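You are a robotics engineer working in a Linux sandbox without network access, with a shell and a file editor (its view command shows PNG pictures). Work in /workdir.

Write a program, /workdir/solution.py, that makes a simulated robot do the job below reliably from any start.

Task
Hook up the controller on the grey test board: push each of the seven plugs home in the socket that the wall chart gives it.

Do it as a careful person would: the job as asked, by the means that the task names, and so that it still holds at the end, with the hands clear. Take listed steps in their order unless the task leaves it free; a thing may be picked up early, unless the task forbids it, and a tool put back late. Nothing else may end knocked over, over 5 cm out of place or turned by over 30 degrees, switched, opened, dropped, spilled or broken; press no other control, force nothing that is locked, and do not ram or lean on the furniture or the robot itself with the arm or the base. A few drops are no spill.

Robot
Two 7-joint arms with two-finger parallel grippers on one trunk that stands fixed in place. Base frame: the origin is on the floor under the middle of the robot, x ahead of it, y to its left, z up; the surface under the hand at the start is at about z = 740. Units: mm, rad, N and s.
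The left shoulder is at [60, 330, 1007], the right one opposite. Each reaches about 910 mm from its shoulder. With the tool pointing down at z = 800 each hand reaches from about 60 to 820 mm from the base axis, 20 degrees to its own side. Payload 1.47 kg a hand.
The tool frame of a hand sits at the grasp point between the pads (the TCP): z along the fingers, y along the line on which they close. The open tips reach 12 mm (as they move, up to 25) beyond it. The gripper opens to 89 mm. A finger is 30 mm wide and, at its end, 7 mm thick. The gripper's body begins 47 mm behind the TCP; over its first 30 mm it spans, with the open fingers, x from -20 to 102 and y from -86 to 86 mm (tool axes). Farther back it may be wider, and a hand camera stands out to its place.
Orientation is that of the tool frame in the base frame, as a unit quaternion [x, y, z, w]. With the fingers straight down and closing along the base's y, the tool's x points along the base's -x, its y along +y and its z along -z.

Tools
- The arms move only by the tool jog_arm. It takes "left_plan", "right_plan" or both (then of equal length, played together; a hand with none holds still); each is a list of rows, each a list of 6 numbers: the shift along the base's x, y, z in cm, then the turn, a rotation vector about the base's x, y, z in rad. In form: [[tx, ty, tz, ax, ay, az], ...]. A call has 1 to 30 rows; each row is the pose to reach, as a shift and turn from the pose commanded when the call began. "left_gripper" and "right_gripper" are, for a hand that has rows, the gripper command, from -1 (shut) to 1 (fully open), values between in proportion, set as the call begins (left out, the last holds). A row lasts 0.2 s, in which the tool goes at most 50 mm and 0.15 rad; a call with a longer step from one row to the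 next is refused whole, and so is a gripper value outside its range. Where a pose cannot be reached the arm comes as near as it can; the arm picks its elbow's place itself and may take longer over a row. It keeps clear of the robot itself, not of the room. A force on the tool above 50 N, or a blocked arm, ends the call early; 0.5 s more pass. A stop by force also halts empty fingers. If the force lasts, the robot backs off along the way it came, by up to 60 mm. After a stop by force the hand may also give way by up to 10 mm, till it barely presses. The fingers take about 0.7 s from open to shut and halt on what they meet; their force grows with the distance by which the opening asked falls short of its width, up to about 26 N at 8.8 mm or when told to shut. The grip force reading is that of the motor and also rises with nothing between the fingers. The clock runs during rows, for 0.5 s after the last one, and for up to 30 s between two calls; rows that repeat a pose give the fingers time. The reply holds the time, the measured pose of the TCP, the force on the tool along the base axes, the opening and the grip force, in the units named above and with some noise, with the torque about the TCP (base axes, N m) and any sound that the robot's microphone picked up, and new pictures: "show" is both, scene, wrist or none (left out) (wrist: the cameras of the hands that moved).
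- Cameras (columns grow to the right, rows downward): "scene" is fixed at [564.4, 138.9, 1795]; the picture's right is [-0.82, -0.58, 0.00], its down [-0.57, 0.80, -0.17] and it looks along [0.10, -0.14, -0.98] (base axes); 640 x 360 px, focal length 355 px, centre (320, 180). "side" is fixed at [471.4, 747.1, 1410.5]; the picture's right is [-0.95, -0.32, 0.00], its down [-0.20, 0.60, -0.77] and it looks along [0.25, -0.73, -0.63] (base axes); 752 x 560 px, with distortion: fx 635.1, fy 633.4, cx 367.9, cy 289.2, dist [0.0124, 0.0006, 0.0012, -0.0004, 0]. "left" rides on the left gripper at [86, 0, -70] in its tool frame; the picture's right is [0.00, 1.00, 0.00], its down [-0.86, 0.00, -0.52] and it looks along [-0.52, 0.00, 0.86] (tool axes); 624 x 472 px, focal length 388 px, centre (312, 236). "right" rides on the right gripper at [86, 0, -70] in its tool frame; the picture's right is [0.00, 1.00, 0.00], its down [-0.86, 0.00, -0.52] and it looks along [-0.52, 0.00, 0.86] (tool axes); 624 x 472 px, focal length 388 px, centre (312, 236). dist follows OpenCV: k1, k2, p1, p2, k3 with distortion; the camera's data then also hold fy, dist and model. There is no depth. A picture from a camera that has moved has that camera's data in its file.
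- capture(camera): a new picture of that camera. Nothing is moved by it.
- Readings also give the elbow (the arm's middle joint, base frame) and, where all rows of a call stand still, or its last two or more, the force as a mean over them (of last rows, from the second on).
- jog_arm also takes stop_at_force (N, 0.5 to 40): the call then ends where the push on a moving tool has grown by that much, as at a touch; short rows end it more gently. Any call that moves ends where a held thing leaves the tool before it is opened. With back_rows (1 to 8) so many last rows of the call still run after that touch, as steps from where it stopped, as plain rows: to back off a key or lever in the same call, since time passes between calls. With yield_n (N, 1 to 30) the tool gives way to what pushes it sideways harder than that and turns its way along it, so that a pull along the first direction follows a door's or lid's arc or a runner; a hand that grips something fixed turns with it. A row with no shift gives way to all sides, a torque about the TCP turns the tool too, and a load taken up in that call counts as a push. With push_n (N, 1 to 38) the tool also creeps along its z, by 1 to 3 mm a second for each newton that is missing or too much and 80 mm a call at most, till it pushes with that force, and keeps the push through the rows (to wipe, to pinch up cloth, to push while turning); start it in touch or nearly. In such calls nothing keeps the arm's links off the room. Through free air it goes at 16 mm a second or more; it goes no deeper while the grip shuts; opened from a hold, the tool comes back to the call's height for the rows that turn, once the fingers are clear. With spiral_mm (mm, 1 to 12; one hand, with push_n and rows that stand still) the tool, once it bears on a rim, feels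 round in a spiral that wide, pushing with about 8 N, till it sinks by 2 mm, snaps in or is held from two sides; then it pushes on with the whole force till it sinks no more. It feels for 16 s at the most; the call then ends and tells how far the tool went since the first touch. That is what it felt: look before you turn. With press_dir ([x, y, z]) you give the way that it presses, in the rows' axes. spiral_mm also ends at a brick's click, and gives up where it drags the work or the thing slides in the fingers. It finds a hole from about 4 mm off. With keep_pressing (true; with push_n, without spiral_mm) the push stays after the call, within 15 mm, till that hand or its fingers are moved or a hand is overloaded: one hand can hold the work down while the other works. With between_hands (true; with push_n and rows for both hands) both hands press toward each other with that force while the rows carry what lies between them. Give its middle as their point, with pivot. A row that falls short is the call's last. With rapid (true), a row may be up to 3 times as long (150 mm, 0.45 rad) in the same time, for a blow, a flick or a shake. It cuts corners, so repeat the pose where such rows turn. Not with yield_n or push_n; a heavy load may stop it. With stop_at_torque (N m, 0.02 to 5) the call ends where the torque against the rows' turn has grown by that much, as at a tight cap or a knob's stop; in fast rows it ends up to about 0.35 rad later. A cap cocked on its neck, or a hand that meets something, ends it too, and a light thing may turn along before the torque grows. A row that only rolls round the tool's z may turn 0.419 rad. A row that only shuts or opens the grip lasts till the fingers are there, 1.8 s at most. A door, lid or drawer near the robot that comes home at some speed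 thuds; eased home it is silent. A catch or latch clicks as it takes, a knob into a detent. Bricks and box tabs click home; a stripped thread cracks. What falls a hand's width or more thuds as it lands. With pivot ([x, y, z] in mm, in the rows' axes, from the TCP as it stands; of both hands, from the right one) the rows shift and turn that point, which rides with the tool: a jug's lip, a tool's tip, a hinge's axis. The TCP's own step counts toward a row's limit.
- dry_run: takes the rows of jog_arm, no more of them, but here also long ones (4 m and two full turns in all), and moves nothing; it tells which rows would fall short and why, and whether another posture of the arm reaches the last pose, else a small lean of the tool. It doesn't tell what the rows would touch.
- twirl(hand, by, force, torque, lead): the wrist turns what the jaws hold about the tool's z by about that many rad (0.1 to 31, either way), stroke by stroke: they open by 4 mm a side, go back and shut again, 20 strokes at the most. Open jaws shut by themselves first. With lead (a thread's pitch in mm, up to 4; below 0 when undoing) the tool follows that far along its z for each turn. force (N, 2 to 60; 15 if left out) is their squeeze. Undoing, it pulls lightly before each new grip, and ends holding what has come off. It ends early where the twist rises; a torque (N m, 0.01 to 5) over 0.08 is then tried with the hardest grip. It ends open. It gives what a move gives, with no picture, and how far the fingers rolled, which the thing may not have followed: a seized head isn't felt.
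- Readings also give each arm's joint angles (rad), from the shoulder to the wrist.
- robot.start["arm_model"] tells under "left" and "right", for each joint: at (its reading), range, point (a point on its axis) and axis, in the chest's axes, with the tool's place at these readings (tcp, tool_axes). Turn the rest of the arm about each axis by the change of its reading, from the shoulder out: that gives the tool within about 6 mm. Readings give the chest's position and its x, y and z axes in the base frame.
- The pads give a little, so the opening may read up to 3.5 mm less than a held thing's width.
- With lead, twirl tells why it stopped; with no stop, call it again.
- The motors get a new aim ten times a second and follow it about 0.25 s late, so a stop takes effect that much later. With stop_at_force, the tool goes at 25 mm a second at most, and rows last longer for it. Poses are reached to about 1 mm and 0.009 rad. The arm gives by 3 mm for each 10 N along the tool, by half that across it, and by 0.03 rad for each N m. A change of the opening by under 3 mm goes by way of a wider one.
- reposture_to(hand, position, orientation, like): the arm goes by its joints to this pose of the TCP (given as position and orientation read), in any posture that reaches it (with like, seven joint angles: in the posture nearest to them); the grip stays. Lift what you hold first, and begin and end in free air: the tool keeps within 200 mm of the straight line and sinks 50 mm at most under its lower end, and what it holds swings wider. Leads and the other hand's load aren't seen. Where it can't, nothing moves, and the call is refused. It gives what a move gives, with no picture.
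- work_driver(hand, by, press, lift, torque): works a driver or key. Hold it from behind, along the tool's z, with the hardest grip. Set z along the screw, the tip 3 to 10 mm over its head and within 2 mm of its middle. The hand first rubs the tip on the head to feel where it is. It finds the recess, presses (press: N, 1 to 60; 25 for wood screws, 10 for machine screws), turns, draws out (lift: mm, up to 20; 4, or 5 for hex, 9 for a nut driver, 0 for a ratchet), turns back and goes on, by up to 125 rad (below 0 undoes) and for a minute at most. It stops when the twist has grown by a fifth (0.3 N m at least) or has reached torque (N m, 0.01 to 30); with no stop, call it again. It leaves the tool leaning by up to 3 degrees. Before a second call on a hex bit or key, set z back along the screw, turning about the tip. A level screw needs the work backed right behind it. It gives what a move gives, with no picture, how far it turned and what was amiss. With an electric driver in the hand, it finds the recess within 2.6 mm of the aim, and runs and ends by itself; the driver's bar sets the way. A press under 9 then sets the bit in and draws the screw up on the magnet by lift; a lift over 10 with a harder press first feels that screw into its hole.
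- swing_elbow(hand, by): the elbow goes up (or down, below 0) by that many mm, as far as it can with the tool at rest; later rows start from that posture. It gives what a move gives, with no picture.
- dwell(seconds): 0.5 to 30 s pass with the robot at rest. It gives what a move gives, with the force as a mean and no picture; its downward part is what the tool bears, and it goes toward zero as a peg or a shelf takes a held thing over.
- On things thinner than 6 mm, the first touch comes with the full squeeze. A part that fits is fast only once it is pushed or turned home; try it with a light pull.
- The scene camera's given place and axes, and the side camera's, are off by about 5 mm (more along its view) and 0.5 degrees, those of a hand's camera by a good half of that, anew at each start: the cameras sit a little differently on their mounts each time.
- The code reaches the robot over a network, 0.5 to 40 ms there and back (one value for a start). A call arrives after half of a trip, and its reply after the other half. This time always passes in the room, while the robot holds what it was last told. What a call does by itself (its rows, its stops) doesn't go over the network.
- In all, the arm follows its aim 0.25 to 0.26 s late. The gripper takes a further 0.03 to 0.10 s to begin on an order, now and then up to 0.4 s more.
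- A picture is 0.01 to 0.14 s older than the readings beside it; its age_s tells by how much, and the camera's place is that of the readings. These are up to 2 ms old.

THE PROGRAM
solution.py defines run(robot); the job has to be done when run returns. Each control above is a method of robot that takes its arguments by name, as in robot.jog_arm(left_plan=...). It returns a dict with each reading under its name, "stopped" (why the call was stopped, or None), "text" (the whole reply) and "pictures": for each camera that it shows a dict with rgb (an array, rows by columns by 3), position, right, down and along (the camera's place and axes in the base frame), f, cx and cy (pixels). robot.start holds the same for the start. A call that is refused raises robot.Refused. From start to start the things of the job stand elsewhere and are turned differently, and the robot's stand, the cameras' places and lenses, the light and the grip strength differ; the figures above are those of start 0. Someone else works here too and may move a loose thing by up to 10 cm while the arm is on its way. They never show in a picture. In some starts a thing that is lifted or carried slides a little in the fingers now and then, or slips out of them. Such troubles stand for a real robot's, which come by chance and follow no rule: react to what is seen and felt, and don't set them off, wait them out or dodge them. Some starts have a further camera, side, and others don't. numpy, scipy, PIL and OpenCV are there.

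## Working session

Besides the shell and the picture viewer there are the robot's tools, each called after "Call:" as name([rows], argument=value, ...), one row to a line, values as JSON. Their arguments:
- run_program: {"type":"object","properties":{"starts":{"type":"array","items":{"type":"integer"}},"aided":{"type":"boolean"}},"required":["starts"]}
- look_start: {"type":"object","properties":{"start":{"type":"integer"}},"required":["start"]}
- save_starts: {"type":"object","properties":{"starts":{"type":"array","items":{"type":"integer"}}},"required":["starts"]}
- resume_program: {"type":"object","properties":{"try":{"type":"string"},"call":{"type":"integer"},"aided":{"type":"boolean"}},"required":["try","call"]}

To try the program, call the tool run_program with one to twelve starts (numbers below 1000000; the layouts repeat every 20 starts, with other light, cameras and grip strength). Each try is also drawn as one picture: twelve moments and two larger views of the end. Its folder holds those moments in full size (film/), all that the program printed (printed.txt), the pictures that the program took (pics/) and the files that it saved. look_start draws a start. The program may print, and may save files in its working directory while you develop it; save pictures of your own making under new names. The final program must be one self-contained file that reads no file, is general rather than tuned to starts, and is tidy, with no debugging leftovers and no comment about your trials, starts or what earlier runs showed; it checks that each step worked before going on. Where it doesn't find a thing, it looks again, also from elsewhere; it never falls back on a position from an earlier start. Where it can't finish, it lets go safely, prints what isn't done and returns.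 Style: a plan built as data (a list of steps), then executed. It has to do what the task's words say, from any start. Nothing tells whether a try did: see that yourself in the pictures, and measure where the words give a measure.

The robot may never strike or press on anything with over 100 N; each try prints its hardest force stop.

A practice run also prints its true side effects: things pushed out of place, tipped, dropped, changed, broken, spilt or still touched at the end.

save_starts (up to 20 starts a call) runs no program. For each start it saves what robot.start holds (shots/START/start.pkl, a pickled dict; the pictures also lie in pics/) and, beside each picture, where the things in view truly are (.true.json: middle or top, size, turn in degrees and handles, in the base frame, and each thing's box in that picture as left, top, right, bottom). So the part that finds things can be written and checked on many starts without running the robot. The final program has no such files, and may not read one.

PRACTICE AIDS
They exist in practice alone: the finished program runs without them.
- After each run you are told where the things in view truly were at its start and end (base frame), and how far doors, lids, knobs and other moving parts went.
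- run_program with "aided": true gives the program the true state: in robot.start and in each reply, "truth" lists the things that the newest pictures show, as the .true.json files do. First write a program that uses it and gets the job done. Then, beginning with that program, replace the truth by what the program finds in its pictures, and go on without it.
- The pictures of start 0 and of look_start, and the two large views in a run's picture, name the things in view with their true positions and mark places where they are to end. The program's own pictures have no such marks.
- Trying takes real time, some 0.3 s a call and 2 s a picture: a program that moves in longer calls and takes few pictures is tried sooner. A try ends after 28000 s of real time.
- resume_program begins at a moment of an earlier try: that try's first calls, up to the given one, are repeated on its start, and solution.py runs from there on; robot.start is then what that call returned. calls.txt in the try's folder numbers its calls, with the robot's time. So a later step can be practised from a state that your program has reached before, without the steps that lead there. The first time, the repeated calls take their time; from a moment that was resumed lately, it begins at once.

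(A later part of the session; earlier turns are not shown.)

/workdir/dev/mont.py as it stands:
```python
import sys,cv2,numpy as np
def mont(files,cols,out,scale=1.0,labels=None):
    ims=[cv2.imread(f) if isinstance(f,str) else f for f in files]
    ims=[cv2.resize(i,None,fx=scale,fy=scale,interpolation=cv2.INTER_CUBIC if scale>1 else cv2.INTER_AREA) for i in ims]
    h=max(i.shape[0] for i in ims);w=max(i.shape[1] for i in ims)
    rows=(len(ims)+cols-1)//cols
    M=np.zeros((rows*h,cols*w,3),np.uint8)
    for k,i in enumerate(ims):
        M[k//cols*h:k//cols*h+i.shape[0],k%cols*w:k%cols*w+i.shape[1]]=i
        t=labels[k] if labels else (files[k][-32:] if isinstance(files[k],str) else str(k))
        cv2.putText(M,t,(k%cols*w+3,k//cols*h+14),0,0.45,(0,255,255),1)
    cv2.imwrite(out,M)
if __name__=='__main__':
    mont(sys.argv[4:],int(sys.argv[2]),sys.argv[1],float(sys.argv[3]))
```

```bash
cd /workdir && cat src/b_view.py src/e_plan.py dev/tail2.py
```

```text
# ---------------------------------------------------------------- pictures


class View:
    """A picture with its camera; `mount` corrects the camera's given place and axes."""

    def __init__(self, picture, mount=None):
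        self.rgb = np.asarray(picture["rgb"], np.float32)
        self.relief = cv2.GaussianBlur(self.rgb.mean(axis=2), (0, 0), 0.7)
        axes = np.array([picture["right"], picture["down"], picture["along"]], float).T
        self.given = Frame(picture["position"], Rot.from_matrix(axes))
        self.focal = np.array([picture["f"], picture.get("fy", picture["f"])], float)
        self.centre = np.array([picture["cx"], picture["cy"]], float) - 0.5
        self.dist = np.array(picture.get("dist", np.zeros(5)), float)
        self.clear = np.ones(self.relief.shape, np.uint8)
        self.camera = self.given
        if mount is not None:
            self.remount(mount)

    def remount(self, mount):
        self.camera = self.given.times(Frame(mount[:3], Rot.from_rotvec(mount[3:6])))

    def project(self, points):
        local = self.camera.local(points)
        depth = np.maximum(local[..., 2], 1.0)
        x, y = local[..., 0] / depth, local[..., 1] / depth
        if self.dist.any():
            k1, k2, p1, p2, k3 = self.dist
            r2 = np.minimum(x * x + y * y, 4.0)
            gain = 1 + r2 * (k1 + r2 * (k2 + r2 * k3))
            x, y = (x * gain + 2 * p1 * x * y + p2 * (r2 + 2 * x * x),
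                    y * gain + 2 * p2 * x * y + p1 * (r2 + 2 * y * y))
        return np.stack([x, y], -1) * self.focal + self.centre

    def hide_fingers(self, tool, gap):
        tip = finger_tip(gap) + 3
        for side in (-1, 1):
            inner = gap / 2 - 3
            blade = grid([-17, 17], side * np.array([inner, inner + 15]), [tip])
            root = grid([-17, 20], side * np.array([inner, inner + 34]), [tip - 45])
            link = grid([-17, 20], side * np.array([inner, 90]), [-60])
            for part in (np.vstack([blade, root]), np.vstack([root, link])):
                hull = cv2.convexHull(np.int32(self.project(tool.world(part))))
                cv2.fillConvexPoly(self.clear, hull, 0)

    def resample(self, image, points):
        """The image at a 2D array of points, and where it shows them."""
        u, v = np.moveaxis(self.project(points).astype(np.float32), -1, 0)
        return (cv2.remap(image, u, v, cv2.INTER_LINEAR, borderMode=cv2.BORDER_REPLICATE),
                cv2.remap(self.clear, u, v, cv2.INTER_NEAREST) > 0)


def finger_tip(gap):
    """How far the finger tips reach beyond the TCP."""
    return float(np.interp(gap, [0, 20, 38, 60, 89], [25.2, 25.2, 24.5, 21.0, 12.0]))


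def lookup(image, uv, order=1):
    return map_coordinates(image, [uv[..., 1], uv[..., 0]], order=order, mode="constant")


def edge(start, end, bright_side, count, trim=1.5):
    """Rows of (point, direction, way to the bright side) along a straight edge."""
    start, end = np.array(start, float), np.array(end, float)
    along = (end - start) / np.linalg.norm(end - start)
    points = np.linspace(start + trim * along, end - trim * along, count)
    return np.hstack([points, np.tile(along, (count, 1)), np.tile(bright_side, (count, 1))])


Match = namedtuple("Match", "points pixels normals visible")


def match_edges(view, edges, frame, reach):
    """Looks across each model edge, up to `reach` pixels, for the step from dark to bright."""
    points = frame.world(edges[:, :3])
    uv = view.project(points)
    along = view.project(points + 0.5 * edges[:, 3:6] @ frame.axes.T) - uv
    along /= np.linalg.norm(along, axis=1, keepdims=True) + 1e-9
    normals = np.stack([-along[:, 1], along[:, 0]], 1)
    inward = view.project(points + 0.5 * edges[:, 6:9] @ frame.axes.T) - uv
    normals *= np.where((inward * normals).sum(1) < 0, -1, 1)[:, None]
    steps = np.arange(-reach - 1, reach + 1.01, 0.5)
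    line = uv[:, None] + steps[None, :, None] * normals[:, None]
    profile = np.mean([lookup(view.relief, line + k * along[:, None]) for k in (-1, 0, 1)], axis=0)
    slope, steps = profile[:, 2:] - profile[:, :-2], steps[1:-1]
    best = (slope * np.exp(-0.5 * (steps / reach) ** 2))[:, 1:-1].argmax(1) + 1
    row = np.arange(len(best))
    before, peak, after = (slope[row, best + k] for k in (-1, 0, 1))
    offset = steps[best] + 0.25 * (before - after) / np.minimum(before - 2 * peak + after, -1e-6)
    visible = (lookup(view.clear, line[:, 0], 0) > 0) & (lookup(view.clear, line[:, -1], 0) > 0)
    good = visible & (peak >= before) & (peak >= after) & (peak > 0.04 * profile[row, best + 1] + 1.5)
    return Match(edges[good, :3], (uv + offset[:, None] * normals)[good], normals[good], int(visible.sum()))


def misfit(view, match, frame):
    return ((view.project(frame.world(match.points)) - match.pixels) * match.normals).sum(1)


def share_fitting(view, match, frame, pixels=1.0):
    return float((np.abs(misfit(view, match, frame)) < pixels).sum() / max(match.visible, 12))


def fit_edges(views, edges_of, frame_of, guess, sigma, reaches):
    """Fits the parameters of `frame_of` to the views.  Returns them and the share of edges that fit."""
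    guess, sigma = np.array(guess, float), np.array(sigma, float)
    scaled = np.zeros(len(guess))
    for reach in reaches:
        frame = frame_of(guess + sigma * scaled)
        matches = [match_edges(view, edges_of(view, frame), frame, reach) for view in views]

        def residuals(values):
            trial = frame_of(guess + sigma * values)
            errors = np.concatenate([misfit(v, m, trial) for v, m in zip(views, matches)])
            soft = reach / 4
            return np.concatenate([np.sign(errors) * soft * np.sqrt(np.log1p((errors / soft) ** 2)), values])

        scaled = least_squares(residuals, scaled, max_nfev=8).x
    values = guess + sigma * scaled
    frame = frame_of(values)
    return values, min(share_fitting(v, m, frame, reaches[-1] / 2) for v, m in zip(views, matches))


# ---------------------------------------------------------------- the row of sockets


def socket_edges(number):
    width, height = SOCKET_SIZES[number - 1]
    y, low, high, depth = socket_y(number), -10.0, 11.2, 25.7
    side, mouth_y, mouth_z = width / 2 + 2.87, width / 2 - 1.76, height / 2 - 1.83
    parts = [edge((0, y - side, low), (0, y + side, low), (0, 0, 1), 7),
             edge((depth, y - side, high), (depth, y + side, high), (-1, 0, 0), 7)]
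    for s in (-1, 1):
        parts += [edge((0, y - mouth_y, s * mouth_z), (0, y + mouth_y, s * mouth_z), (0, 0, s), 5),
                  edge((0, y + s * mouth_y, -mouth_z), (0, y + s * mouth_y, mouth_z), (0, s, 0), 3),
                  edge((0, y + s * side, low), (0, y + s * side, high), (0, -s, 0), 7),
                  edge((0, y + s * side, high), (depth, y + s * side, high), (0, -s, 0), 7)]
    return np.vstack(parts)


RAIL_EDGES = np.vstack([socket_edges(number) for number in range(1, 8)])


def guess_rails(view, count=3, step=2.0):
    """Places where seven bright socket tops alternate with dark gaps, the likeliest first."""
    xs, ys = np.arange(400, 900, step), np.arange(-480, 480, step)
    level = BENCH_HEIGHT + 4 + MOUTH_HEIGHT
    image, seen = view.resample(np.log(view.relief + 12), grid(xs, ys, [level + 11]).reshape(len(xs), -1, 3))
    image = cv2.GaussianBlur(image, (0, 0), 1.0)

    def moved(yaw, y):
        dx, dy, _ = turn(yaw).apply([8, y, 0]) / step
        return cv2.warpAffine(image, np.float32([[1, 0, dy], [0, 1, dx]]), image.shape[::-1],
                              flags=cv2.INTER_LINEAR | cv2.WARP_INVERSE_MAP, borderMode=cv2.BORDER_REPLICATE)

    yaws, scores = np.radians(np.arange(-30, 30.1, 1.5)), []
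    for yaw in yaws:
        gaps = [moved(yaw, socket_y(n + 0.5)) for n in range(8)]
        contrast = np.array([(moved(yaw, socket_y(n) - 7) + moved(yaw, socket_y(n) + 7)) / 2
                             - np.maximum(gaps[n - 1], gaps[n]) for n in range(1, 8)])
        scores.append(np.clip(contrast, -0.3, 0.8).mean(0) + 0.2 * contrast.mean(0))
    best, which = np.where(seen, np.max(scores, axis=0), -9), np.argmax(scores, axis=0)
    guesses = []
    for _ in range(count):
        i, j = np.unravel_index(best.argmax(), best.shape)
        guesses.append(Frame([xs[i], ys[j], level], yaws[which[i, j]]))
        best[max(i - 4, 0):i + 5, max(j - 10, 0):j + 11] = -9
    return guesses


def find_rail(view):
    """The rail in a hand's picture of the whole row, or None."""
    fits = []
    for guess in guess_rails(view):
        for back in (-6, 0, 6):
            fits.append(fit_edges([view], lambda *_: RAIL_EDGES, lambda p: Frame(p[:3], p[3]),
                                  [*guess.world([back, 0, 0]), guess.yaw], [8, 8, 3, 0.05], (7, 5, 3, 2)))
    values, share = max(fits, key=lambda fit: fit[1])
    rail = Frame(values[:3], values[3])
    shares = [share_fitting(view, match_edges(view, socket_edges(n), rail, 2), rail) for n in range(1, 8)]
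    return rail if share > 0.5 and min(shares) > 0.25 else None


def calibrate(views, rail, mouth_height=None):
    """The rail and the camera's mounting error that explain all views, and the share that fits."""
    def frame_of(values):
        for view in views:
            view.remount(values[4:])
        return Frame(values[:3], values[3])

    height, doubt = (rail.pos[2], 4) if mouth_height is None else (mouth_height, 0.02)
    values, share = fit_edges(views, lambda *_: RAIL_EDGES, frame_of, [*rail.pos[:2], height, rail.yaw] + [0] * 6,
                              [5, 5, doubt, 0.03] + [3] * 3 + [0.005] * 3, (12, 9, 6, 4, 3, 2.5))
    return Frame(values[:3], values[3]), values[4:], share


# ---------------------------------------------------------------- planning

Step = namedtuple("Step", "action subject target", defaults=(None, None))
SPOTS = grid(np.arange(-175, -45, 12.5), np.arange(-200, 170, 12.5), [0.0])  # (x, y, yaw) to lay a plug down at
FINGER_ROOM = 12.0  # beside a plug
COVER_COST = 5.0  # of a lead lying across a plug, in steps


def lead_courses(name, poses, count=36):
    """For each (x, y, yaw) of the plug: the curve of least bending that its lead takes to the device."""
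    lead, poses = LEADS[name], np.atleast_2d(poses)
    yaw = poses[:, 2:]
    start = poses[:, :2] + PLUG_BOOT * np.hstack([np.cos(yaw), np.sin(yaw)])
    share = (np.arange(count) + 0.5) / count
    arc = (yaw + np.sign(lead.anchor[1]) * np.pi) * (1 - share) + np.radians(lead.heading) * share
    waves, bends = np.stack([np.sin(np.pi * share), np.sin(2 * np.pi * share)], 1), np.zeros((len(poses), 2))
    for _ in range(20):
        heading = arc + bends @ waves.T
        links = np.stack([np.cos(heading), np.sin(heading)], -1) * lead.length / count
        miss = lead.anchor - start - links.sum(1)
        slopes = waves.T @ (links[..., ::-1] * [-1, 1])
        normal = slopes @ slopes.transpose(0, 2, 1) + 100 * np.eye(2)
        bends += np.clip(np.linalg.solve(normal, slopes @ miss[..., None])[..., 0], -0.3, 0.3)
    return start[:, None] + np.cumsum(links, axis=1) - links


def plug_points(name, pose):
    half = LEADS[name].width / 2
    return Frame([*pose[:2], 0], pose[2]).world(grid(np.linspace(PLUG_REAR, PLUG_TIP, 6), [-half, half], [0]))[:, :2]


def clearance(name, poses, points):
    """How far the points (..., n, 2) stay from the plug at the poses (..., 3); below 0 they lie on it."""
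    poses = np.asarray(poses, float)[..., None, :]
    dx, dy = np.moveaxis(points - poses[..., :2], -1, 0)
    cos, sin = np.cos(poses[..., 2]), np.sin(poses[..., 2])
    along, across = dx * cos + dy * sin, np.abs(dy * cos - dx * sin)
    beyond = np.maximum(along - PLUG_TIP + FINGER_ROOM, PLUG_BOOT + FINGER_ROOM - along)
    return np.maximum(beyond, across - LEADS[name].width / 2).min(-1, initial=999.0)


def cover_cost(distance, doubt=16.0):
    return COVER_COST * np.clip((FINGER_ROOM + doubt - distance) / (8 + doubt), 0, 1) ** 2


class Planner:
    """Orders the plugs so that no seated lead comes to lie on a loose plug; where no order does
    that, a plug is first laid aside."""

    def __init__(self, sockets, can_carry):
        self.sockets, self.can_carry = sockets, can_carry
        self.mouths = {name: np.array([-PLUG_SHOULDER, socket_y(number), 0]) for name, number in sockets.items()}
        self.seated = {name: lead_courses(name, self.mouths[name])[0] for name in LEADS}
        self.courses = {name: lead_courses(name, SPOTS) for name in LEADS}
        self.covered = {(a, b): cover_cost(clearance(b, SPOTS, self.seated[a])) for a, b in product(LEADS, repeat=2)}

    def spot_costs(self, name, loose, leads):
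        """What it costs, in steps, to lay this plug at each of the spots as the board is now."""
        lead, pose = LEADS[name], loose[name]
        spans = np.linalg.norm(SPOTS[:, :2] - lead.anchor, axis=1)
        costs = 1 + 0.004 * np.linalg.norm(SPOTS[:, :2] - pose[:2], axis=1)
        costs += 0.003 * lead.spring * np.abs(spans - np.linalg.norm(pose[:2] - lead.anchor))
        for other in set(leads) - {name}:
            costs += 0.3 * cover_cost(clearance(name, SPOTS, leads[other]), 2)
        for other in set(loose) - {name}:
            costs += 2 * cover_cost(clearance(name, SPOTS, plug_points(other, loose[other])) - 6, 8)
            costs += cover_cost(clearance(other, loose[other], self.courses[name]))
        possible = (spans < lead.length - 45) & (spans > 100)
        return np.where(possible & self.can_carry(pose, SPOTS) & self.can_carry(self.mouths[name], SPOTS), costs, 99)

    def next_step(self, loose, leads, moved, failed):
        names = sorted(loose, key=lambda name: (failed[name], self.sockets[name]))
        spots = {name: self.spot_costs(name, loose, leads) + 3 * moved[name] for name in names}
        lying = {(a, b): float(cover_cost(clearance(b, loose[b], self.seated[a]))) for a, b in product(names, repeat=2)}
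        stranded = {name: not self.can_carry(loose[name], self.mouths[name]) for name in names}
        best = {frozenset(): (0.0, [])}
        for size in range(1, len(names) + 1):
            for group in map(frozenset, combinations(names, size)):
                options = []
                for name in group:
                    earlier = group - {name}
                    cost, order = best[earlier]
                    stay = sum(lying[a, name] for a in earlier) + 50 * stranded[name]
                    aside = spots[name] + sum(self.covered[a, name] for a in earlier)
                    spot = SPOTS[aside.argmin()] if aside.min() < stay else None
                    cost += min(stay, aside.min()) - size * (0.001 * names.index(name) + 0.1 * failed[name])
                    options.append((cost, order + [(name, spot)]))
                best[group] = min(options, key=lambda option: option[0])
        order = best[frozenset(names)][1]
        first = order[0][0]
        in_the_way = [(name, spot) for name, spot in order
                      if spot is not None and (name == first or lying[first, name] > 0.3)]
        if in_the_way:
            name, spot = min(in_the_way, key=lambda item: spots[item[0]].min())
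            return Step("set_aside", name, spot)
        return Step("plug_in", first, self.sockets[first])

    def plan(self, loose, leads, moved, failed):
        """All steps that remain, each chosen for the board as the steps before it will leave it."""
        loose, leads, moved, steps = dict(loose), dict(leads), Counter(moved), []
        while loose:
            steps.append(self.next_step(loose, leads, moved, failed))
            action, name, target = steps[-1]
            if action == "plug_in":
                del loose[name]
                leads[name] = self.seated[name]
            else:
                loose[name], leads[name] = target, lead_courses(name, target)[0]
                moved[name] += 1
        return steps




import pickle, traceback, time as _time
np.set_printoptions(precision=2,suppress=True,linewidth=200)
class Spy:
    def __init__(s,r):
        s.r=r; s.start=r.start; s.Refused=r.Refused; s.n=0; s.truth={}; s.log=[]; s.last=r.start; s.tag=''; s.pics={}
    def __getattr__(s,k):
        def f(**kw):
            r=getattr(s.r,k)(**kw); s.n+=1
            if k in('jog_arm','reposture_to'): s.last=r
            for t in r.get('truth',[]) or []: s.truth[t['name']]=t
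            s.log.append((s.n,s.tag,k,kw,{a:b for a,b in r.items() if a not in('pictures',)}))
            if k=='capture': cv2.imwrite(f'c{s.n:03d}_{kw["camera"]}.jpg',r['pictures'][kw['camera']]['rgb'][...,::-1],[cv2.IMWRITE_JPEG_QUALITY,92]); s.pics[s.n]={a:b for a,b in r['pictures'][kw['camera']].items() if a!='rgb'}
            if r.get('stopped') and 'as much as' not in r['stopped']: print('      STOP',s.n,r['stopped'])
            if r.get('heard') and r['heard']!='snap': print('      heard',s.n,r['heard'])
            return r
        return f
def _wrap(cls,name,after):
    orig=getattr(cls,name)
    def f(self,*a,**k):
        r=orig(self,*a,**k); after(self,r,*a); return r
    setattr(cls,name,f)
def _fmt(st): return f'{st.action}:{getattr(st.subject,"name",st.subject)}'+('' if st.target is None else f':{np.round(st.target).astype(int).tolist()}')
_do=Job.do
def do(self,st):
    self.robot.tag=_fmt(st); print(self.robot.n,f"t={self.robot.last['time_s']}",_fmt(st)); _do(self,st)
Job.do=do
def _sv(j,r):
    print('    survey',j.robot.n,'home',sorted(n[:3] for n in j.home),'unl',{n:j.flat(p)[0].round(1) for n,p in j.unlatched.items()},' '.join(f'{n[:3]}({f[0]:.0f},{f[1]:.0f},{np.degrees(f[2]):.0f})' for n,f in ((n,j.flat(p)) for n,p in sorted(j.loose.items()))))
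_wrap(Job,'survey',_sv)
_wrap(Job,'make_plan',lambda j,r:print('    PLAN',' '.join(_fmt(s) for s in r)))
_wrap(Job,'calibrate',lambda j,r,h:print('    ',h.name,h.rail.pos,np.degrees(h.rail.yaw).round(2),h.mount[:3]))
_wrap(Job,'choose_grip',lambda j,r,top,n:print('    grip',j.robot.n,r,j.flat(j.loose[n])*[1,1,57.3]))
def _gr(j,r,h,n,*a):
    print('    held',j.robot.n,h.name,'gap',h.gap,'in_hand',r.in_hand.pos,'tipz',round(h.tool.pos[2]-25.2-744,1))
    if DEV_PICS: h.look()
DEV_PICS=True
_wrap(Job,'grasp',_gr)
_wrap(Job,'sight',lambda j,r,*a:print('    sight',j.robot.n,r))
def _ph(j,r,h,mouth):
    L=j.robot.log[-3:]
    print('    push',j.robot.n,r,' | '.join(f"{'spiral ' if 'push_n' in kw else ''}{np.array(x[h.name+'_position'])-mouth.pos} {x.get('heard') or ''}" for n,t,k,kw,x in L))
_wrap(Job,'push_home',_ph)
_run=run
def run(robot):
    robot=Spy(robot); t=_time.process_time()
    try: _run(robot)
    except Exception: traceback.print_exc(); print(traceback.format_exc())
    print('cpu',round(_time.process_time()-t))
    pickle.dump(robot.log,open('log.pkl','wb')); pickle.dump(robot.pics,open('pics.pkl','wb'))
```

```bash
cd /workdir && ls runs && for s in 1 4 6 13; do echo "=== $s"; cat runs/008_start$s/printed.txt; done; cat dev/showlog.py dev/pushes.py dev/load.py dev/t_seat.py
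```

```text
002_start0
003_start0
003_start3
003_start6
004_start0
005_start0
006_start0
007_start0
008_start1
008_start13
008_start4
008_start6
=== 1
0 t=0.0 find_sockets:None
6 t=9.6 read_chart:None
10 t=17.2 calibrate:left
     left [698.69  40.89 763.8 ] -0.24 [ 2.73 -0.89 -0.02]
22 t=33.4 calibrate:right
38 t=58.2 calibrate:right
     right [700.13  40.89 763.91] 0.07 [1.37 1.1  4.14]
50 t=75.6 survey:None
    survey 52 home [] unl {} bla(-38,-169,4) blu(-116,-56,10) gre(-84,40,-9) ora(-82,-94,-9) pur(-101,-9,12) red(-86,175,12) yel(-68,103,-1)
    PLAN set_aside:yellow:[-125, 88, 0] plug_in:red:2 plug_in:green:1 plug_in:yellow:3 set_aside:orange:[-125, -162, 0] plug_in:black:6 plug_in:blue:7 plug_in:purple:5 plug_in:orange:4
52 t=78.0 set_aside:yellow:[-125, 88, 0]
    grip 58 (-11, 2.8) [-68.93 102.5   -2.28]
    held 62 left gap 22.1 in_hand [-9.91  0.   20.68] tipz 2.3
    survey 69 home [] unl {} bla(-40,-169,2) blu(-118,-57,9) gre(-85,40,-10) ora(-84,-93,-10) pur(-102,-9,12) red(-86,175,13) yel(-121,87,-26)
    PLAN plug_in:red:2 plug_in:green:1 plug_in:yellow:3 set_aside:orange:[-125, -100, 0] plug_in:black:6 set_aside:purple:[-125, 0, 0] plug_in:orange:4 plug_in:blue:7 plug_in:purple:5
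69 t=105.2 plug_in:red:2
    grip 71 (-11, 2.8) [-86.86 174.33  12.23]
    held 75 left gap 23.4 in_hand [-11.72   0.    22.07] tipz 3.3
    sight 78 [-0.63 -0.7  -0.  ]
      STOP 81 stopped in row 3 (left hand): it sank and bears again, or is held from two sides; the commanded pose is now the measured one
the left hand did not get there (stopped in row 3 (left hand): it sank and bears again, or is held from two sides; the commanded pose is now the measured one); looking again
    survey 85 home ['red'] unl {} bla(-40,-170,1) blu(-118,-57,9) gre(-85,40,-10) ora(-84,-94,-10) pur(-102,-9,12) yel(-121,87,-26)
85 t=141.4 plug_in:green:1
    grip 87 (-11, 2.8) [-85.33  39.24 -10.77]
    held 91 left gap 13.8 in_hand [-10.76   0.    21.12] tipz 1.7
    sight 94 [ 0.1  -0.41 -0.  ]
      STOP 97 stopped in row 3 (left hand): it sank and bears again, or is held from two sides; the commanded pose is now the measured one
the left hand did not get there (stopped in row 3 (left hand): it sank and bears again, or is held from two sides; the commanded pose is now the measured one); looking again
    survey 101 home ['gre', 'red'] unl {} bla(-40,-169,3) blu(-118,-57,9) ora(-84,-93,-10) pur(-102,-9,12) yel(-121,86,-26)
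101 t=167.8 plug_in:yellow:3
    grip 103 (-8, 2.8) [-121.21   86.18  -25.12]
    held 107 left gap 22.1 in_hand [-8.35  0.   20.02] tipz 1.6
    sight 110 [ 0.57 -0.57 -0.  ]
      STOP 113 stopped in row 3 (left hand): it sank and bears again, or is held from two sides; the commanded pose is now the measured one
the left hand did not get there (stopped in row 3 (left hand): it sank and bears again, or is held from two sides; the commanded pose is now the measured one); looking again
    survey 117 home ['gre', 'red', 'yel'] unl {} bla(-40,-170,3) blu(-118,-57,10) ora(-84,-94,-10) pur(-102,-9,12)
117 t=193.6 set_aside:orange:[-125, -100, 0]
    grip 119 (-11, 2.8) [-83.2  -93.59  -9.52]
    held 123 left gap 14.0 in_hand [-11.36   0.    21.2 ] tipz 1.8
    survey 130 home ['gre', 'red', 'yel'] unl {} bla(-40,-169,3) blu(-118,-57,9) ora(-126,-99,1) pur(-102,-9,12)
130 t=212.5 plug_in:black:6
    grip 136 (-11, 2.8) [ -38.31 -169.86    3.56]
    held 140 right gap 18.0 in_hand [-9.96  0.   22.07] tipz 2.5
    sight 143 [-0.54 -0.68 -0.  ]
      STOP 146 stopped in row 3 (right hand): it sank and bears again, or is held from two sides; the commanded pose is now the measured one
the right hand did not get there (stopped in row 3 (right hand): it sank and bears again, or is held from two sides; the commanded pose is now the measured one); looking again
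    survey 154 home ['bla', 'gre', 'red', 'yel'] unl {} blu(-116,-56,11) ora(-124,-99,1) pur(-100,-9,12)
154 t=256.0 set_aside:purple:[-125, 0, 0]
    grip 156 (-11, 2.8) [-100.13   -8.47   12.15]
    held 160 right gap 13.9 in_hand [-11.68   0.    22.5 ] tipz 3.2
    survey 171 home ['bla', 'gre', 'red', 'yel'] unl {} blu(-115,-57,11) ora(-123,-99,1) pur(-122,1,12)
171 t=278.7 plug_in:orange:4
    grip 177 (-8, 2.8) [-125.62  -99.16    2.04]
    held 181 left gap 14.1 in_hand [-7.39  0.   19.88] tipz 0.5
    sight 184 [ 0.81 -0.6  -0.  ]
      STOP 187 stopped in row 3 (left hand): it sank and bears again, or is held from two sides; the commanded pose is now the measured one
the left hand did not get there (stopped in row 3 (left hand): it sank and bears again, or is held from two sides; the commanded pose is now the measured one); looking again
    survey 193 home ['bla', 'gre', 'ora', 'red', 'yel'] unl {} blu(-119,-56,11) pur(-125,1,12)
193 t=313.6 plug_in:blue:7
    grip 199 (-11, 2.8) [-116.74  -56.35   11.21]
    held 203 right gap 14.0 in_hand [-9.6   0.   23.49] tipz 4.2
    sight 206 [ 0.09 -0.59 -0.  ]
      STOP 209 stopped in row 3 (right hand): it sank and bears again, or is held from two sides; the commanded pose is now the measured one
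the right hand did not get there (stopped in row 3 (right hand): it sank and bears again, or is held from two sides; the commanded pose is now the measured one); looking again
    survey 215 home ['bla', 'blu', 'gre', 'ora', 'red', 'yel'] unl {} pur(-123,1,13)
215 t=349.6 plug_in:purple:5
    grip 217 (-8, 2.8) [-124.03    0.43   12.52]
    held 221 right gap 14.1 in_hand [-5.53  0.   21.89] tipz 2.6
    sight 224 [ 0.57 -0.52 -0.  ]
      STOP 227 stopped in row 3 (right hand): it sank and bears again, or is held from two sides; the commanded pose is now the measured one
the right hand did not get there (stopped in row 3 (right hand): it sank and bears again, or is held from two sides; the commanded pose is now the measured one); looking again
Cannot go on: the right hand did not get there (out of reach)
Not plugged in: purple
cpu 28
=== 4
0 t=0.0 find_sockets:None
6 t=7.5 read_chart:None
10 t=14.8 calibrate:left
     left [697.61  40.62 764.01] -0.14 [-1.86 -1.98 -2.11]
22 t=32.1 calibrate:right
     right [697.85  40.81 764.  ] -0.03 [ 0.66 -1.19 -0.14]
38 t=56.1 survey:None
    survey 40 home [] unl {} bla(-72,-137,-4) blu(-73,-69,1) gre(-144,57,-1) ora(-130,-104,-1) pur(-90,-4,13) red(-94,137,7) yel(-119,95,-1)
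    PLAN plug_in:red:2 plug_in:green:1 plug_in:yellow:3 set_aside:blue:[-125, -62, 0] plug_in:black:6 set_aside:purple:[-125, 0, 0] plug_in:orange:4 plug_in:blue:7 plug_in:purple:5
40 t=58.2 plug_in:red:2
    grip 46 (-11, 2.8) [-93.94 137.01   6.39]
    held 50 left gap 21.9 in_hand [-11.03   0.    20.22] tipz 2.0
    sight 53 [-0.49 -0.4  -0.  ]
      STOP 56 stopped in row 3 (left hand): it sank and bears again, or is held from two sides; the commanded pose is now the measured one
the left hand did not get there (stopped in row 3 (left hand): it sank and bears again, or is held from two sides; the commanded pose is now the measured one); looking again
    survey 60 home ['red'] unl {} bla(-71,-138,-4) blu(-72,-70,-0) gre(-143,57,-1) ora(-129,-105,-1) pur(-89,-4,13) yel(-118,96,-1)
60 t=90.8 plug_in:green:1
    grip 62 (-11, 2.8) [-143.32   56.22   -2.54]
    held 66 left gap 14.0 in_hand [-10.94   0.    21.45] tipz 2.3
    sight 69 [ 0.31 -0.69 -0.  ]
      STOP 72 stopped in row 3 (left hand): it sank and bears again, or is held from two sides; the commanded pose is now the measured one
the left hand did not get there (stopped in row 3 (left hand): it sank and bears again, or is held from two sides; the commanded pose is now the measured one); looking again
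    survey 76 home ['gre', 'red'] unl {} bla(-72,-137,-4) blu(-72,-69,1) ora(-130,-104,-1) pur(-86,-3,14) yel(-119,96,-2)
76 t=116.9 plug_in:yellow:3
    grip 78 (-11, 2.8) [-118.85   95.69   -0.96]
    held 82 left gap 22.0 in_hand [-11.14   0.    20.59] tipz 2.4
    sight 85 [ 0.13 -0.39 -0.  ]
      STOP 88 stopped in row 3 (left hand): it sank and bears again, or is held from two sides; the commanded pose is now the measured one
the left hand did not get there (stopped in row 3 (left hand): it sank and bears again, or is held from two sides; the commanded pose is now the measured one); looking again
    survey 92 home ['gre', 'red', 'yel'] unl {} bla(-73,-137,-4) blu(-73,-69,-1) ora(-130,-104,-1) pur(-90,-4,14)
92 t=142.0 set_aside:blue:[-125, -62, 0]
    grip 94 (-11, 2.8) [-71.83 -69.82   2.06]
    held 98 left gap 13.8 in_hand [-11.03   0.    21.87] tipz 2.7
    survey 105 home ['gre', 'red', 'yel'] unl {} bla(-72,-137,-4) blu(-122,-62,11) ora(-130,-104,-1) pur(-89,-4,14)
105 t=161.3 plug_in:black:6
    grip 111 (-11, 2.8) [ -71.48 -137.14   -2.67]
    held 115 right gap 17.3 in_hand [-10.33   0.    22.32] tipz 3.1
    sight 118 [ 0.29 -0.26 -0.  ]
      STOP 121 stopped in row 3 (right hand): it sank and bears again, or is held from two sides; the commanded pose is now the measured one
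the right hand did not get there (stopped in row 3 (right hand): it sank and bears again, or is held from two sides; the commanded pose is now the measured one); looking again
    survey 127 home ['bla', 'gre', 'red', 'yel'] unl {} blu(-122,-62,10) ora(-130,-104,-0) pur(-90,-4,13)
127 t=193.0 set_aside:purple:[-125, 0, 0]
    grip 129 (-11, 2.8) [-89.48  -3.78  13.2 ]
    held 133 right gap 14.1 in_hand [-11.12   0.    22.17] tipz 3.0
    survey 140 home ['bla', 'gre', 'red', 'yel'] unl {} blu(-122,-61,13) ora(-130,-105,-0) pur(-123,1,12)
140 t=211.4 plug_in:orange:4
    grip 146 (-11, 2.8) [-129.14 -105.02   -0.77]
    held 150 left gap 14.1 in_hand [-11.35   0.    21.49] tipz 2.3
    sight 153 [ 0.91 -0.64 -0.  ]
      STOP 156 stopped in row 3 (left hand): it sank and bears again, or is held from two sides; the commanded pose is now the measured one
the left hand did not get there (stopped in row 3 (left hand): it sank and bears again, or is held from two sides; the commanded pose is now the measured one); looking again
    survey 160 home ['bla', 'gre', 'ora', 'red', 'yel'] unl {} blu(-122,-62,12) pur(-124,1,12)
160 t=242.2 plug_in:blue:7
    grip 166 (-8, 2.8) [-121.65  -61.49   12.54]
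    held 170 right gap 14.0 in_hand [-7.71  0.   21.81] tipz 2.6
    sight 173 [ 0.19 -0.66 -0.  ]
    push 177 True [2.76 0.04 0.68]  | [9.46 0.24 0.98] snap | [9.26 0.24 0.68] 
    survey 181 home ['bla', 'blu', 'gre', 'ora', 'red', 'yel'] unl {} pur(-121,2,12)
181 t=276.1 plug_in:purple:5
    grip 183 (-8, 2.8) [-123.26    1.59   12.04]
    held 187 right gap 14.1 in_hand [-8.3   0.   22.48] tipz 3.3
    sight 190 [ 0.35 -0.87 -0.  ]
      STOP 193 stopped in row 3 (right hand): it sank and bears again, or is held from two sides; the commanded pose is now the measured one
the right hand did not get there (stopped in row 3 (right hand): it sank and bears again, or is held from two sides; the commanded pose is now the measured one); looking again
Cannot go on: the right hand did not get there (out of reach)
the right hand did not get there (out of reach)
Not plugged in: purple
cpu 20
=== 6
0 t=0.0 find_sockets:None
6 t=7.3 read_chart:None
10 t=14.9 calibrate:left
     left [698.87 -58.22 763.9 ] -0.15 [ 3.93  1.23 -1.3 ]
26 t=39.8 calibrate:right
     right [698.64 -58.97 763.79] 0.17 [ 0.64  1.44 -0.62]
42 t=63.7 survey:None
    survey 44 home [] unl {} bla(-71,-184,4) blu(-85,-49,10) gre(-145,49,-7) ora(-66,-139,-12) pur(-80,1,1) red(-119,135,1) yel(-94,87,-2)
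    PLAN set_aside:yellow:[-175, 100, 0] plug_in:red:2 plug_in:green:1 plug_in:yellow:3 set_aside:orange:[-125, -175, 0] plug_in:blue:7 plug_in:purple:5 plug_in:black:6 plug_in:orange:4
44 t=66.0 set_aside:yellow:[-175, 100, 0]
    grip 46 (-11, 2.8) [-94.87  87.17  -1.35]
    held 50 right gap 22.0 in_hand [-10.94   0.    20.48] tipz 2.1
    survey 57 home [] unl {} bla(-71,-184,4) blu(-85,-49,9) gre(-145,49,-7) ora(-66,-140,-12) pur(-80,1,1) red(-119,134,1) yel(-168,95,-30)
    PLAN plug_in:red:2 plug_in:green:1 plug_in:yellow:3 set_aside:orange:[-125, -175, 0] plug_in:blue:7 plug_in:purple:5 plug_in:black:6 plug_in:orange:4
57 t=86.2 plug_in:red:2
    grip 63 (-11, 2.8) [-118.81  135.54    1.11]
    held 67 left gap 21.8 in_hand [-10.88   0.    21.62] tipz 3.3
    sight 70 [-0.44 -1.39 -0.  ]
      STOP 73 stopped in row 3 (left hand): it sank and bears again, or is held from two sides; the commanded pose is now the measured one
the left hand did not get there (stopped in row 3 (left hand): it sank and bears again, or is held from two sides; the commanded pose is now the measured one); looking again
Cannot go on: the left hand did not get there (out of reach)
the left hand did not get there (out of reach)
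Not plugged in: green, red, yellow, orange, purple, black, blue
cpu 15
=== 13
0 t=0.0 find_sockets:None
6 t=8.1 read_chart:None
10 t=15.4 calibrate:left
     left [698.29  40.95 763.79] -0.14 [ 1.11  2.49 -1.08]
22 t=31.1 calibrate:right
     right [699.08  40.72 763.7 ] -0.01 [-0.01  3.45 -0.22]
38 t=54.2 survey:None
    survey 44 home [] unl {} bla(-96,-173,7) blu(-134,-54,-1) gre(-104,62,-15) ora(-118,-111,3) pur(-96,-19,7) red(-58,166,5) yel(-60,111,-5)
    PLAN set_aside:green:[-150, 50, 0] plug_in:yellow:3 plug_in:red:2 plug_in:green:1 set_aside:purple:[-125, -12, 0] plug_in:orange:4 plug_in:black:6 plug_in:blue:7 plug_in:purple:5
44 t=61.2 set_aside:green:[-150, 50, 0]
    grip 46 (-11, 2.8) [-103.64   62.64  -15.09]
    held 50 right gap 14.4 in_hand [-11.34   0.    20.77] tipz 1.3
    survey 57 home [] unl {} bla(-96,-173,8) blu(-134,-54,-1) gre(-148,49,-21) ora(-118,-112,-0) pur(-96,-19,7) red(-58,166,6) yel(-60,111,-4)
    PLAN plug_in:yellow:3 plug_in:red:2 plug_in:green:1 set_aside:purple:[-125, -12, 0] plug_in:orange:4 plug_in:black:6 plug_in:blue:7 plug_in:purple:5
57 t=81.0 plug_in:yellow:3
    grip 63 (-11, 2.8) [-60.11 111.63  -4.65]
    held 67 left gap 22.0 in_hand [-11.44   0.    21.31] tipz 2.9
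    sight 70 [-0.16 -0.99 -0.  ]
      STOP 73 stopped in row 3 (left hand): it sank and bears again, or is held from two sides; the commanded pose is now the measured one
the left hand did not get there (stopped in row 3 (left hand): it sank and bears again, or is held from two sides; the commanded pose is now the measured one); looking again
    survey 77 home ['yel'] unl {} bla(-97,-172,8) blu(-135,-54,-0) gre(-149,50,-21) ora(-119,-111,3) pur(-97,-18,8) red(-59,167,5)
77 t=113.0 plug_in:red:2
    grip 79 (-11, 2.8) [-58.68 166.53   5.14]
    held 83 left gap 23.2 in_hand [-10.13   0.    22.89] tipz 4.1
      STOP 85 stopped in row 14 (left hand): the held thing left the tool; the commanded pose is now the measured one
the left hand did not get there (stopped in row 14 (left hand): the held thing left the tool; the commanded pose is now the measured one); looking again
    survey 89 home ['yel'] unl {} bla(-97,-172,9) blu(-135,-54,-1) gre(-149,50,-20) ora(-119,-111,3) pur(-97,-18,7) red(-39,127,21)
    PLAN set_aside:purple:[-125, -12, 0] plug_in:orange:4 plug_in:black:6 plug_in:blue:7 plug_in:purple:5 plug_in:red:2 plug_in:green:1
89 t=132.1 set_aside:purple:[-125, -12, 0]
    grip 91 (-11, 2.8) [-96.25 -18.21   7.34]
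    held 95 left gap 14.3 in_hand [-10.63   0.    21.31] tipz 1.9
    survey 102 home ['yel'] unl {} bla(-97,-172,8) blu(-135,-54,-1) gre(-148,50,-21) ora(-119,-111,1) pur(-125,-11,6) red(-39,127,21)
102 t=151.2 plug_in:orange:4
    grip 104 (-11, 2.8) [-115.36 -110.91    3.88]
    held 108 left gap 14.0 in_hand [-11.22   0.    22.79] tipz 3.4
    sight 111 [ 0.   -0.36  0.  ]
    push 115 False [ 3.63 -0.66  1.02]  | [13.73 -0.86  1.22] snap | [13.53 -0.76  0.92] 
      heard 116 pop
    push 119 False [ 3.43 -0.46 -1.48]  | [13.73 -0.76 -1.28] snap | [13.33 -0.56 -1.58] 
      heard 120 pop
    push 123 False [3.13 0.04 0.12]  | [ 3.63 -0.56 -0.88]  | [-1.67  0.94 -0.98] 
the orange plug would not go into socket 4; looking again
    survey 131 home ['yel'] unl {} bla(-82,-158,-11) blu(-135,-54,-1) gre(-148,49,-21) ora(-118,-111,3) pur(-125,-11,7) red(-39,127,21)
    PLAN plug_in:black:6 plug_in:orange:4 plug_in:blue:7 plug_in:purple:5 plug_in:red:2 plug_in:green:1
131 t=212.0 plug_in:black:6
    grip 137 (-11, 2.8) [ -80.77 -158.67   -9.9 ]
    held 141 right gap 17.4 in_hand [-10.76   0.    24.07] tipz 4.2
    sight 144 [-0.   -0.25  0.  ]
      STOP 147 stopped in row 3 (right hand): it sank and bears again, or is held from two sides; the commanded pose is now the measured one
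the right hand did not get there (stopped in row 3 (right hand): it sank and bears again, or is held from two sides; the commanded pose is now the measured one); looking again
    survey 151 home ['bla', 'yel'] unl {} blu(-134,-54,-0) gre(-148,49,-21) ora(-118,-111,3) pur(-125,-11,7) red(-39,127,21)
151 t=246.3 plug_in:orange:4
    grip 157 (-8, 2.8) [-117.54 -111.02    3.41]
    held 161 left gap 14.1 in_hand [-8.14  0.   22.99] tipz 3.6
    sight 164 [-0.5  -0.82 -0.  ]
    push 168 True [3.05 0.2  0.22]  | [11.35 -0.1   0.42] snap | [11.05 -0.1   0.12] 
    survey 172 home ['bla', 'ora', 'yel'] unl {} blu(-135,-53,-2) gre(-149,50,-20) pur(-126,-11,6) red(-40,128,22)
172 t=280.3 plug_in:blue:7
    grip 178 (-11, 2.8) [-134.    -53.55    0.48]
    held 182 right gap 13.8 in_hand [-10.22   0.    22.08] tipz 2.6
    sight 185 [ 0.26 -0.72 -0.  ]
    push 189 True [ 2.8  -0.01  0.82]  | [ 9.9  -0.01  1.02] snap | [ 9.6  -0.01  0.82] 
    survey 197 home ['bla', 'blu', 'ora', 'yel'] unl {} gre(-148,49,-21) pur(-125,-11,8) red(-39,127,21)
197 t=319.6 plug_in:purple:5
    grip 199 (-8, 2.8) [-124.78  -10.98    7.8 ]
    held 203 right gap 13.9 in_hand [-8.08  0.   22.08] tipz 2.6
    sight 206 [ 0.35 -0.36 -0.  ]
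      STOP 209 stopped in row 3 (right hand): it sank and bears again, or is held from two sides; the commanded pose is now the measured one
the right hand did not get there (stopped in row 3 (right hand): it sank and bears again, or is held from two sides; the commanded pose is now the measured one); looking again
Cannot go on: the right hand did not get there (out of reach)
the right hand did not get there (out of reach)
Not plugged in: green, red, purple
cpu 24
import sys,pickle,numpy as np
from scipy.spatial.transform import Rotation as R
np.set_printoptions(precision=2,suppress=True,linewidth=220)
L=pickle.load(open(sys.argv[1]+'/log.pkl','rb'))
a,b=int(sys.argv[2]),int(sys.argv[3])
for n,tag,k,kw,r in L:
    if not a<=n<=b: continue
    h='left' if ('left_plan' in kw or kw.get('hand')=='left' or kw.get('camera')=='left') else 'right'
    if k=='capture':
        print(n,'capture',h,[(t['name'],t.get('middle'),t.get('turn')) for t in r.get('truth',[]) or [] if 'plug' in t['name'] and t['name'].split()[0] in tag]); continue
    if h+'_position' not in r: print(n,k); continue
    q=R.from_quat(r[h+'_orientation'])*R.from_quat([0,1,0,0]).inv()
    pl=kw.get(h+'_plan')
    print(n,k[:3],h[0],r['time_s'],np.array(r[h+'_position']),'rot',np.degrees(q.as_rotvec()),'F',r[h+'_wrist_force'],'T',r[h+'_ft_torque'],'gap',r[h+'_finger_gap'],r[h+'_grip_force'],'|',len(pl) if pl else '',np.array(pl[-1][:3])*10 if pl else '',{a:(round(b,2) if isinstance(b,float) else b) for a,b in kw.items() if not a.endswith('plan') and k=='jog_arm'},(r.get('stopped') or '')[:30],r.get('heard',''))
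import sys,pickle,numpy as np
from scipy.spatial.transform import Rotation as R
np.set_printoptions(precision=1,suppress=True,linewidth=220)
for d in sys.argv[1:]:
    L=pickle.load(open(d+'/log.pkl','rb'))
    for i,(n,tag,k,kw,r) in enumerate(L):
        if k=='jog_arm' and 'push_n' in kw:
            h='left' if 'left_plan' in kw else 'right'
            P=lambda r:np.array(r[h+'_position'])
            went=[l for l in r['text'].split('\n') if 'went since' in l]
            print(d[-12:],n,tag,'before',P(L[i-2][4]),'probe',P(L[i-1][4])-P(L[i-2][4]),'after',P(r)-P(L[i-2][4]),'dt',round(r['time_s']-L[i-1][4]['time_s'],1),'F',r[h+'_wrist_force'],r.get('heard'),went[0][-20:] if went else '', (r['stopped'] or '')[30:70])
import sys,pickle,time,json,glob
sys.path.insert(0,'/workdir/dev')
from mont import mont
exec(compile(''.join(open(f).read() for f in sorted(glob.glob('/workdir/src/*.py'))),'src','exec'))
np.set_printoptions(precision=2,suppress=True,linewidth=200)
def handview(r,h,mount=None):
    v=View(r['pictures'][h],mount); v.hide_fingers(Frame(r[h+'_position'],Rot.from_quat(r[h+'_orientation'])),r[h+'_finger_gap']); return v
def loadpic(png):
    d=json.load(open(png[:-4]+'.json')); d['rgb']=cv2.imread(png)[...,::-1]; return d
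def topdown(png,rail,mount=None,level=2.5,step=0.5,lines=True):
    v=View(loadpic(png),mount) if isinstance(png,str) else png; xs=np.arange(-260,100,step); ys=np.arange(-300,300,step)
    rgb,seen=v.resample(v.rgb,rail.world(grid(xs,ys,[level-20]).reshape(len(xs),len(ys),3)))
    im=(rgb*seen[...,None])[::-1,::-1,::-1].astype('uint8').copy(); k=1/step
    if lines:
      for x in range(-250,100,50): cv2.line(im,(0,int((100-x)*k)),(int(600*k),int((100-x)*k)),(200,200,200),1); cv2.putText(im,str(x),(2,int((100-x)*k)-2),0,.4,(0,255,255))
      for y in range(-250,300,50): cv2.line(im,(int((300-y)*k),0),(int((300-y)*k),int(360*k)),(200,200,200),1); cv2.putText(im,str(y),(int((300-y)*k)+2,int(360*k)-5),0,.4,(0,255,255))
    return im
exec(open('/workdir/dev/load.py').read())
SOCK={'green': 1, 'red': 2, 'yellow': 3, 'orange': 4, 'purple': 5, 'black': 6, 'blue': 7}
D='/workdir/runs/006_start0/pics/'
ims=[]
for cal,pic in ((['037_right','039_right','042_right','044_right'],'320_right'),(['015_left','017_left','019_left','022_left'],'186_left')):
    views=[View(loadpic(D+f+'.png')) for f in cal]
    rail,mount,share=calibrate(views,Frame([698,40,764],0.),764); print(rail.pos,mount,share)
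    v=View(loadpic(D+pic+'.png'),mount)
    top=TopView(v,rail,np.arange(-280,10,1.0),np.arange(-300,280,1.0))
    im=cv2.resize(np.clip(top.relief,0,255).astype('uint8')[220:,130:470],None,fx=5,fy=5); im=cv2.cvtColor(im,cv2.COLOR_GRAY2BGR)
    for n,k in SOCK.items():
        p=top.find_seated(n,k); print(n,p and rail.local(p.pos))
        f=rail.times(Frame([-9,socket_y(k),0],0.))
        e=plug_outline(n,top,f)
        for u in top.project(f.world(e[:,:3])): cv2.circle(im,(int((u[0]-130+.5)*5),int((u[1]-220+.5)*5)),2,(0,0,255),-1)
    ims.append(im)
    ims.append(cv2.resize(v.rgb[190:280,130:510,::-1].astype('uint8'),None,fx=4.4,fy=4.4,interpolation=cv2.INTER_CUBIC))
mont(ims,1,'/tmp/m.png')
```

```bash
cd /workdir && ls runs/008_start4 | tr '\n' ' '; python3 dev/showlog.py runs/008_start4 186 215; echo; python3 dev/showlog.py runs/008_start6 66 90; ls runs/008_start4/pics | tail -20
```

```text
c006_left.jpg c008_left.jpg c012_left.jpg c014_left.jpg c016_left.jpg c018_left.jpg c028_right.jpg c030_right.jpg c032_right.jpg c034_right.jpg c040_right.jpg c046_left.jpg c051_left.jpg c053_left.jpg c060_left.jpg c062_left.jpg c067_left.jpg c069_left.jpg c076_left.jpg c078_left.jpg c083_left.jpg c085_left.jpg c092_left.jpg c094_left.jpg c099_left.jpg c105_left.jpg c111_right.jpg c116_right.jpg c118_right.jpg c125_right.jpg c127_right.jpg c129_right.jpg c134_right.jpg c140_right.jpg c146_left.jpg c151_left.jpg c153_left.jpg c160_left.jpg c166_right.jpg c171_right.jpg c173_right.jpg c181_right.jpg c183_right.jpg c188_right.jpg c190_right.jpg calls.txt film film.png log.pkl pics pics.pkl printed.txt solution.py 186 jog r 284.0 [566.5  40.9 772.5] rot [ 0.    0.11 11.82] F [-0.6, -0.3, 1.4] T [-0.02, 0.01, -0.03] gap 22.8 0.2 | 12 [ -0.02   0.09 -34.84] {'stop_at_force': 4}  
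187 jog r 285.3 [566.5  40.8 772.5] rot [ 0.    0.11 12.29] F [-0.8, -0.8, -0.3] T [-0.02, 0.03, -0.04] gap 14.1 28.1 | 3 [0. 0. 0.] {'right_gripper': -1.0}  
188 capture right [('purple lead plug', None, None)]
189 jog r 288.9 [648.2  -5.3 786.8] rot [ 0.34 -0.23  0.11] F [-0.4, 0.5, 0.3] T [0.03, 0.03, 0.01] gap 14.1 27.9 | 15 [ 81.75 -45.97  14.48] {}  
190 capture right [('purple lead plug', None, None)]
191 jog r 290.5 [664.9  -6.1 787.4] rot [0.   0.11 0.11] F [-0.5, -0.2, -0.5] T [-0.03, -0.04, 0.04] gap 14.1 27.5 | 5 [16.47 -0.82  0.17] {}  
192 jog r 293.0 [671.   -5.9 787.3] rot [0.   0.   0.23] F [-1.8, 1.2, 1.7] T [0.01, 0.0, 0.06] gap 14.1 27.9 | 13 [ 9.98  0.02 -0.25] {'stop_at_force': 4} stopped in row 10 (right hand) 
193 jog r 297.4 [682.2  -5.  788.8] rot [-2.06  4.36 -0.11] F [-3.3, -1.6, 1.2] T [0.09, -0.02, 0.06] gap 14.1 27.7 | 3 [0. 0. 0.] {'push_n': 22.0, 'spiral_mm': 4, 'press_dir': [0.9999998300706606, -0.0005829739699362187, -0.0]} stopped in row 3 (right hand): snap
194 jog r 299.1 [682.2  -5.1 788.7] rot [-1.95  4.36 -0.11] F [0.5, -0.3, 0.3] T [-0.01, 0.0, 0.02] gap 22.6 0.0 | 3 [0. 0. 0.] {'right_gripper': -0.48}  
195 jog r 301.0 [680.1  -5.6 846.9] rot [-1.83  3.9  -0.11] F [1.0, 0.0, 1.0] T [0.0, -0.01, -0.01] gap 22.6 0.1 | 5 [ -2.36   0.   100.2 ] {}  
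196 jog r 303.1 [680.3  -5.9 848.1] rot [-1.83  3.78 -0.11] F [-0.4, -0.3, 0.1] T [-0.01, -0.04, 0.02] gap 32.0 0.1 | 3 [0. 0. 0.] {'right_gripper': -0.29}  
197 jog r 304.0 [679.2  -6.3 859.8] rot [-1.72  3.67 -0.11] F [0.2, 0.2, -0.3] T [0.03, 0.01, -0.01] gap 32.0 0.0 | 4 [-0.27  0.   42.1 ] {}  
198 rep l 304.7 [ 500.2  340.  1019.9] rot [-0.11  0.11 -0.23] F [-0.1, 0.4, 0.2] T [0.04, 0.04, 0.01] gap 88.6 0.0 |   {}  
199 jog l 305.6 [ 500.2  340.  1019.9] rot [-0.11  0.11 -0.23] F [0.2, -0.7, -0.1] T [-0.01, 0.01, -0.01] gap 88.6 0.1 | 2 [0. 0. 0.] {'left_gripper': 1.0}  

66 jog l 101.8 [568.5  76.7 772.5] rot [-0.23 -0.11  1.26] F [-0.8, 0.8, 0.0] T [0.03, 0.01, 0.0] gap 31.4 0.1 | 12 [ -0.38   0.03 -34.99] {'stop_at_force': 4}  
67 jog l 103.1 [568.5  76.7 772.5] rot [-0.23 -0.11  1.26] F [0.0, 0.2, 0.3] T [0.01, 0.03, -0.01] gap 21.8 23.4 | 3 [0. 0. 0.] {'left_gripper': -1.0}  
68 capture left [('red lead plug', None, None)]
69 jog l 106.6 [646.8  33.2 786.3] rot [-0.34 -0.11 -0.11] F [-0.6, -0.6, -0.8] T [-0.02, -0.01, 0.0] gap 21.8 23.0 | 15 [ 78.79 -42.06  13.7 ] {}  
70 capture left [('red lead plug', None, None)]
71 jog l 108.2 [662.8  32.1 786.1] rot [ 0.11 -0.34 -0.11] F [0.3, 0.1, -0.3] T [-0.01, 0.04, 0.01] gap 21.8 22.9 | 5 [15.73 -1.15 -0.01] {}  
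72 jog l 111.5 [670.6  32.4 786.4] rot [ 0.11 -0.23 -0.11] F [0.3, -1.0, 0.6] T [0.0, 0.0, -0.03] gap 21.8 23.1 | 13 [10.    0.13 -0.11] {'stop_at_force': 4} stopped in row 13 (left hand): 
73 jog l 117.1 [682.3  32.1 788.9] rot [1.03 7.91 0.11] F [-6.3, 1.4, 0.8] T [-0.09, -0.06, 0.04] gap 21.8 22.4 | 3 [0. 0. 0.] {'push_n': 22.0, 'spiral_mm': 4, 'press_dir': [0.9999965280178055, -0.0026351380104927672, -0.0]} stopped in row 3 (left hand):  snap
74 jog l 118.9 [682.3  32.  788.9] rot [1.03 7.91 0.11] F [0.1, -0.5, 0.5] T [-0.04, 0.03, -0.01] gap 31.1 0.1 | 3 [0. 0. 0.] {'left_gripper': -0.31}  
75 jog l 120.0 [679.9  31.3 829.2] rot [0.8  7.68 0.23] F [0.2, -0.2, 1.0] T [0.02, -0.01, 0.03] gap 31.1 0.0 | 5 [ 0.    0.   99.89] {}  
76 jog l 121.3 [679.8  31.3 829.1] rot [0.8  7.68 0.23] F [-1.1, -0.7, -0.4] T [0.0, 0.01, 0.0] gap 40.2 0.0 | 3 [0. 0. 0.] {'left_gripper': -0.1}  
77 jog l 122.2 [677.5  31.7 849.6] rot [0.8  7.57 0.11] F [0.6, -0.7, -0.3] T [0.01, 0.02, 0.03] gap 40.2 0.0 | 4 [ 0.    0.   59.59] {}  
78 rep r 122.9 [ 500.  -339.7 1020. ] rot [ 0.11 -0.11  0.  ] F [0.4, 0.1, 0.6] T [0.02, -0.01, 0.01] gap 88.9 0.0 |   {}  
79 jog r 123.8 [ 500.  -339.7 1020. ] rot [ 0.11 -0.11  0.  ] F [0.2, -0.1, -0.4] T [-0.02, 0.01, 0.02] gap 88.9 0.1 | 2 [0. 0. 0.] {'right_gripper': 1.0}  
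181_left.json
181_left.png
183_left.json
183_left.png
191_left.json
191_left.png
197_right.json
197_right.png
203_right.json
203_right.png
205_right.json
205_right.png
214_right.json
214_right.png
216_right.json
216_right.png
222_right.json
222_right.png
224_right.json
224_right.png
```

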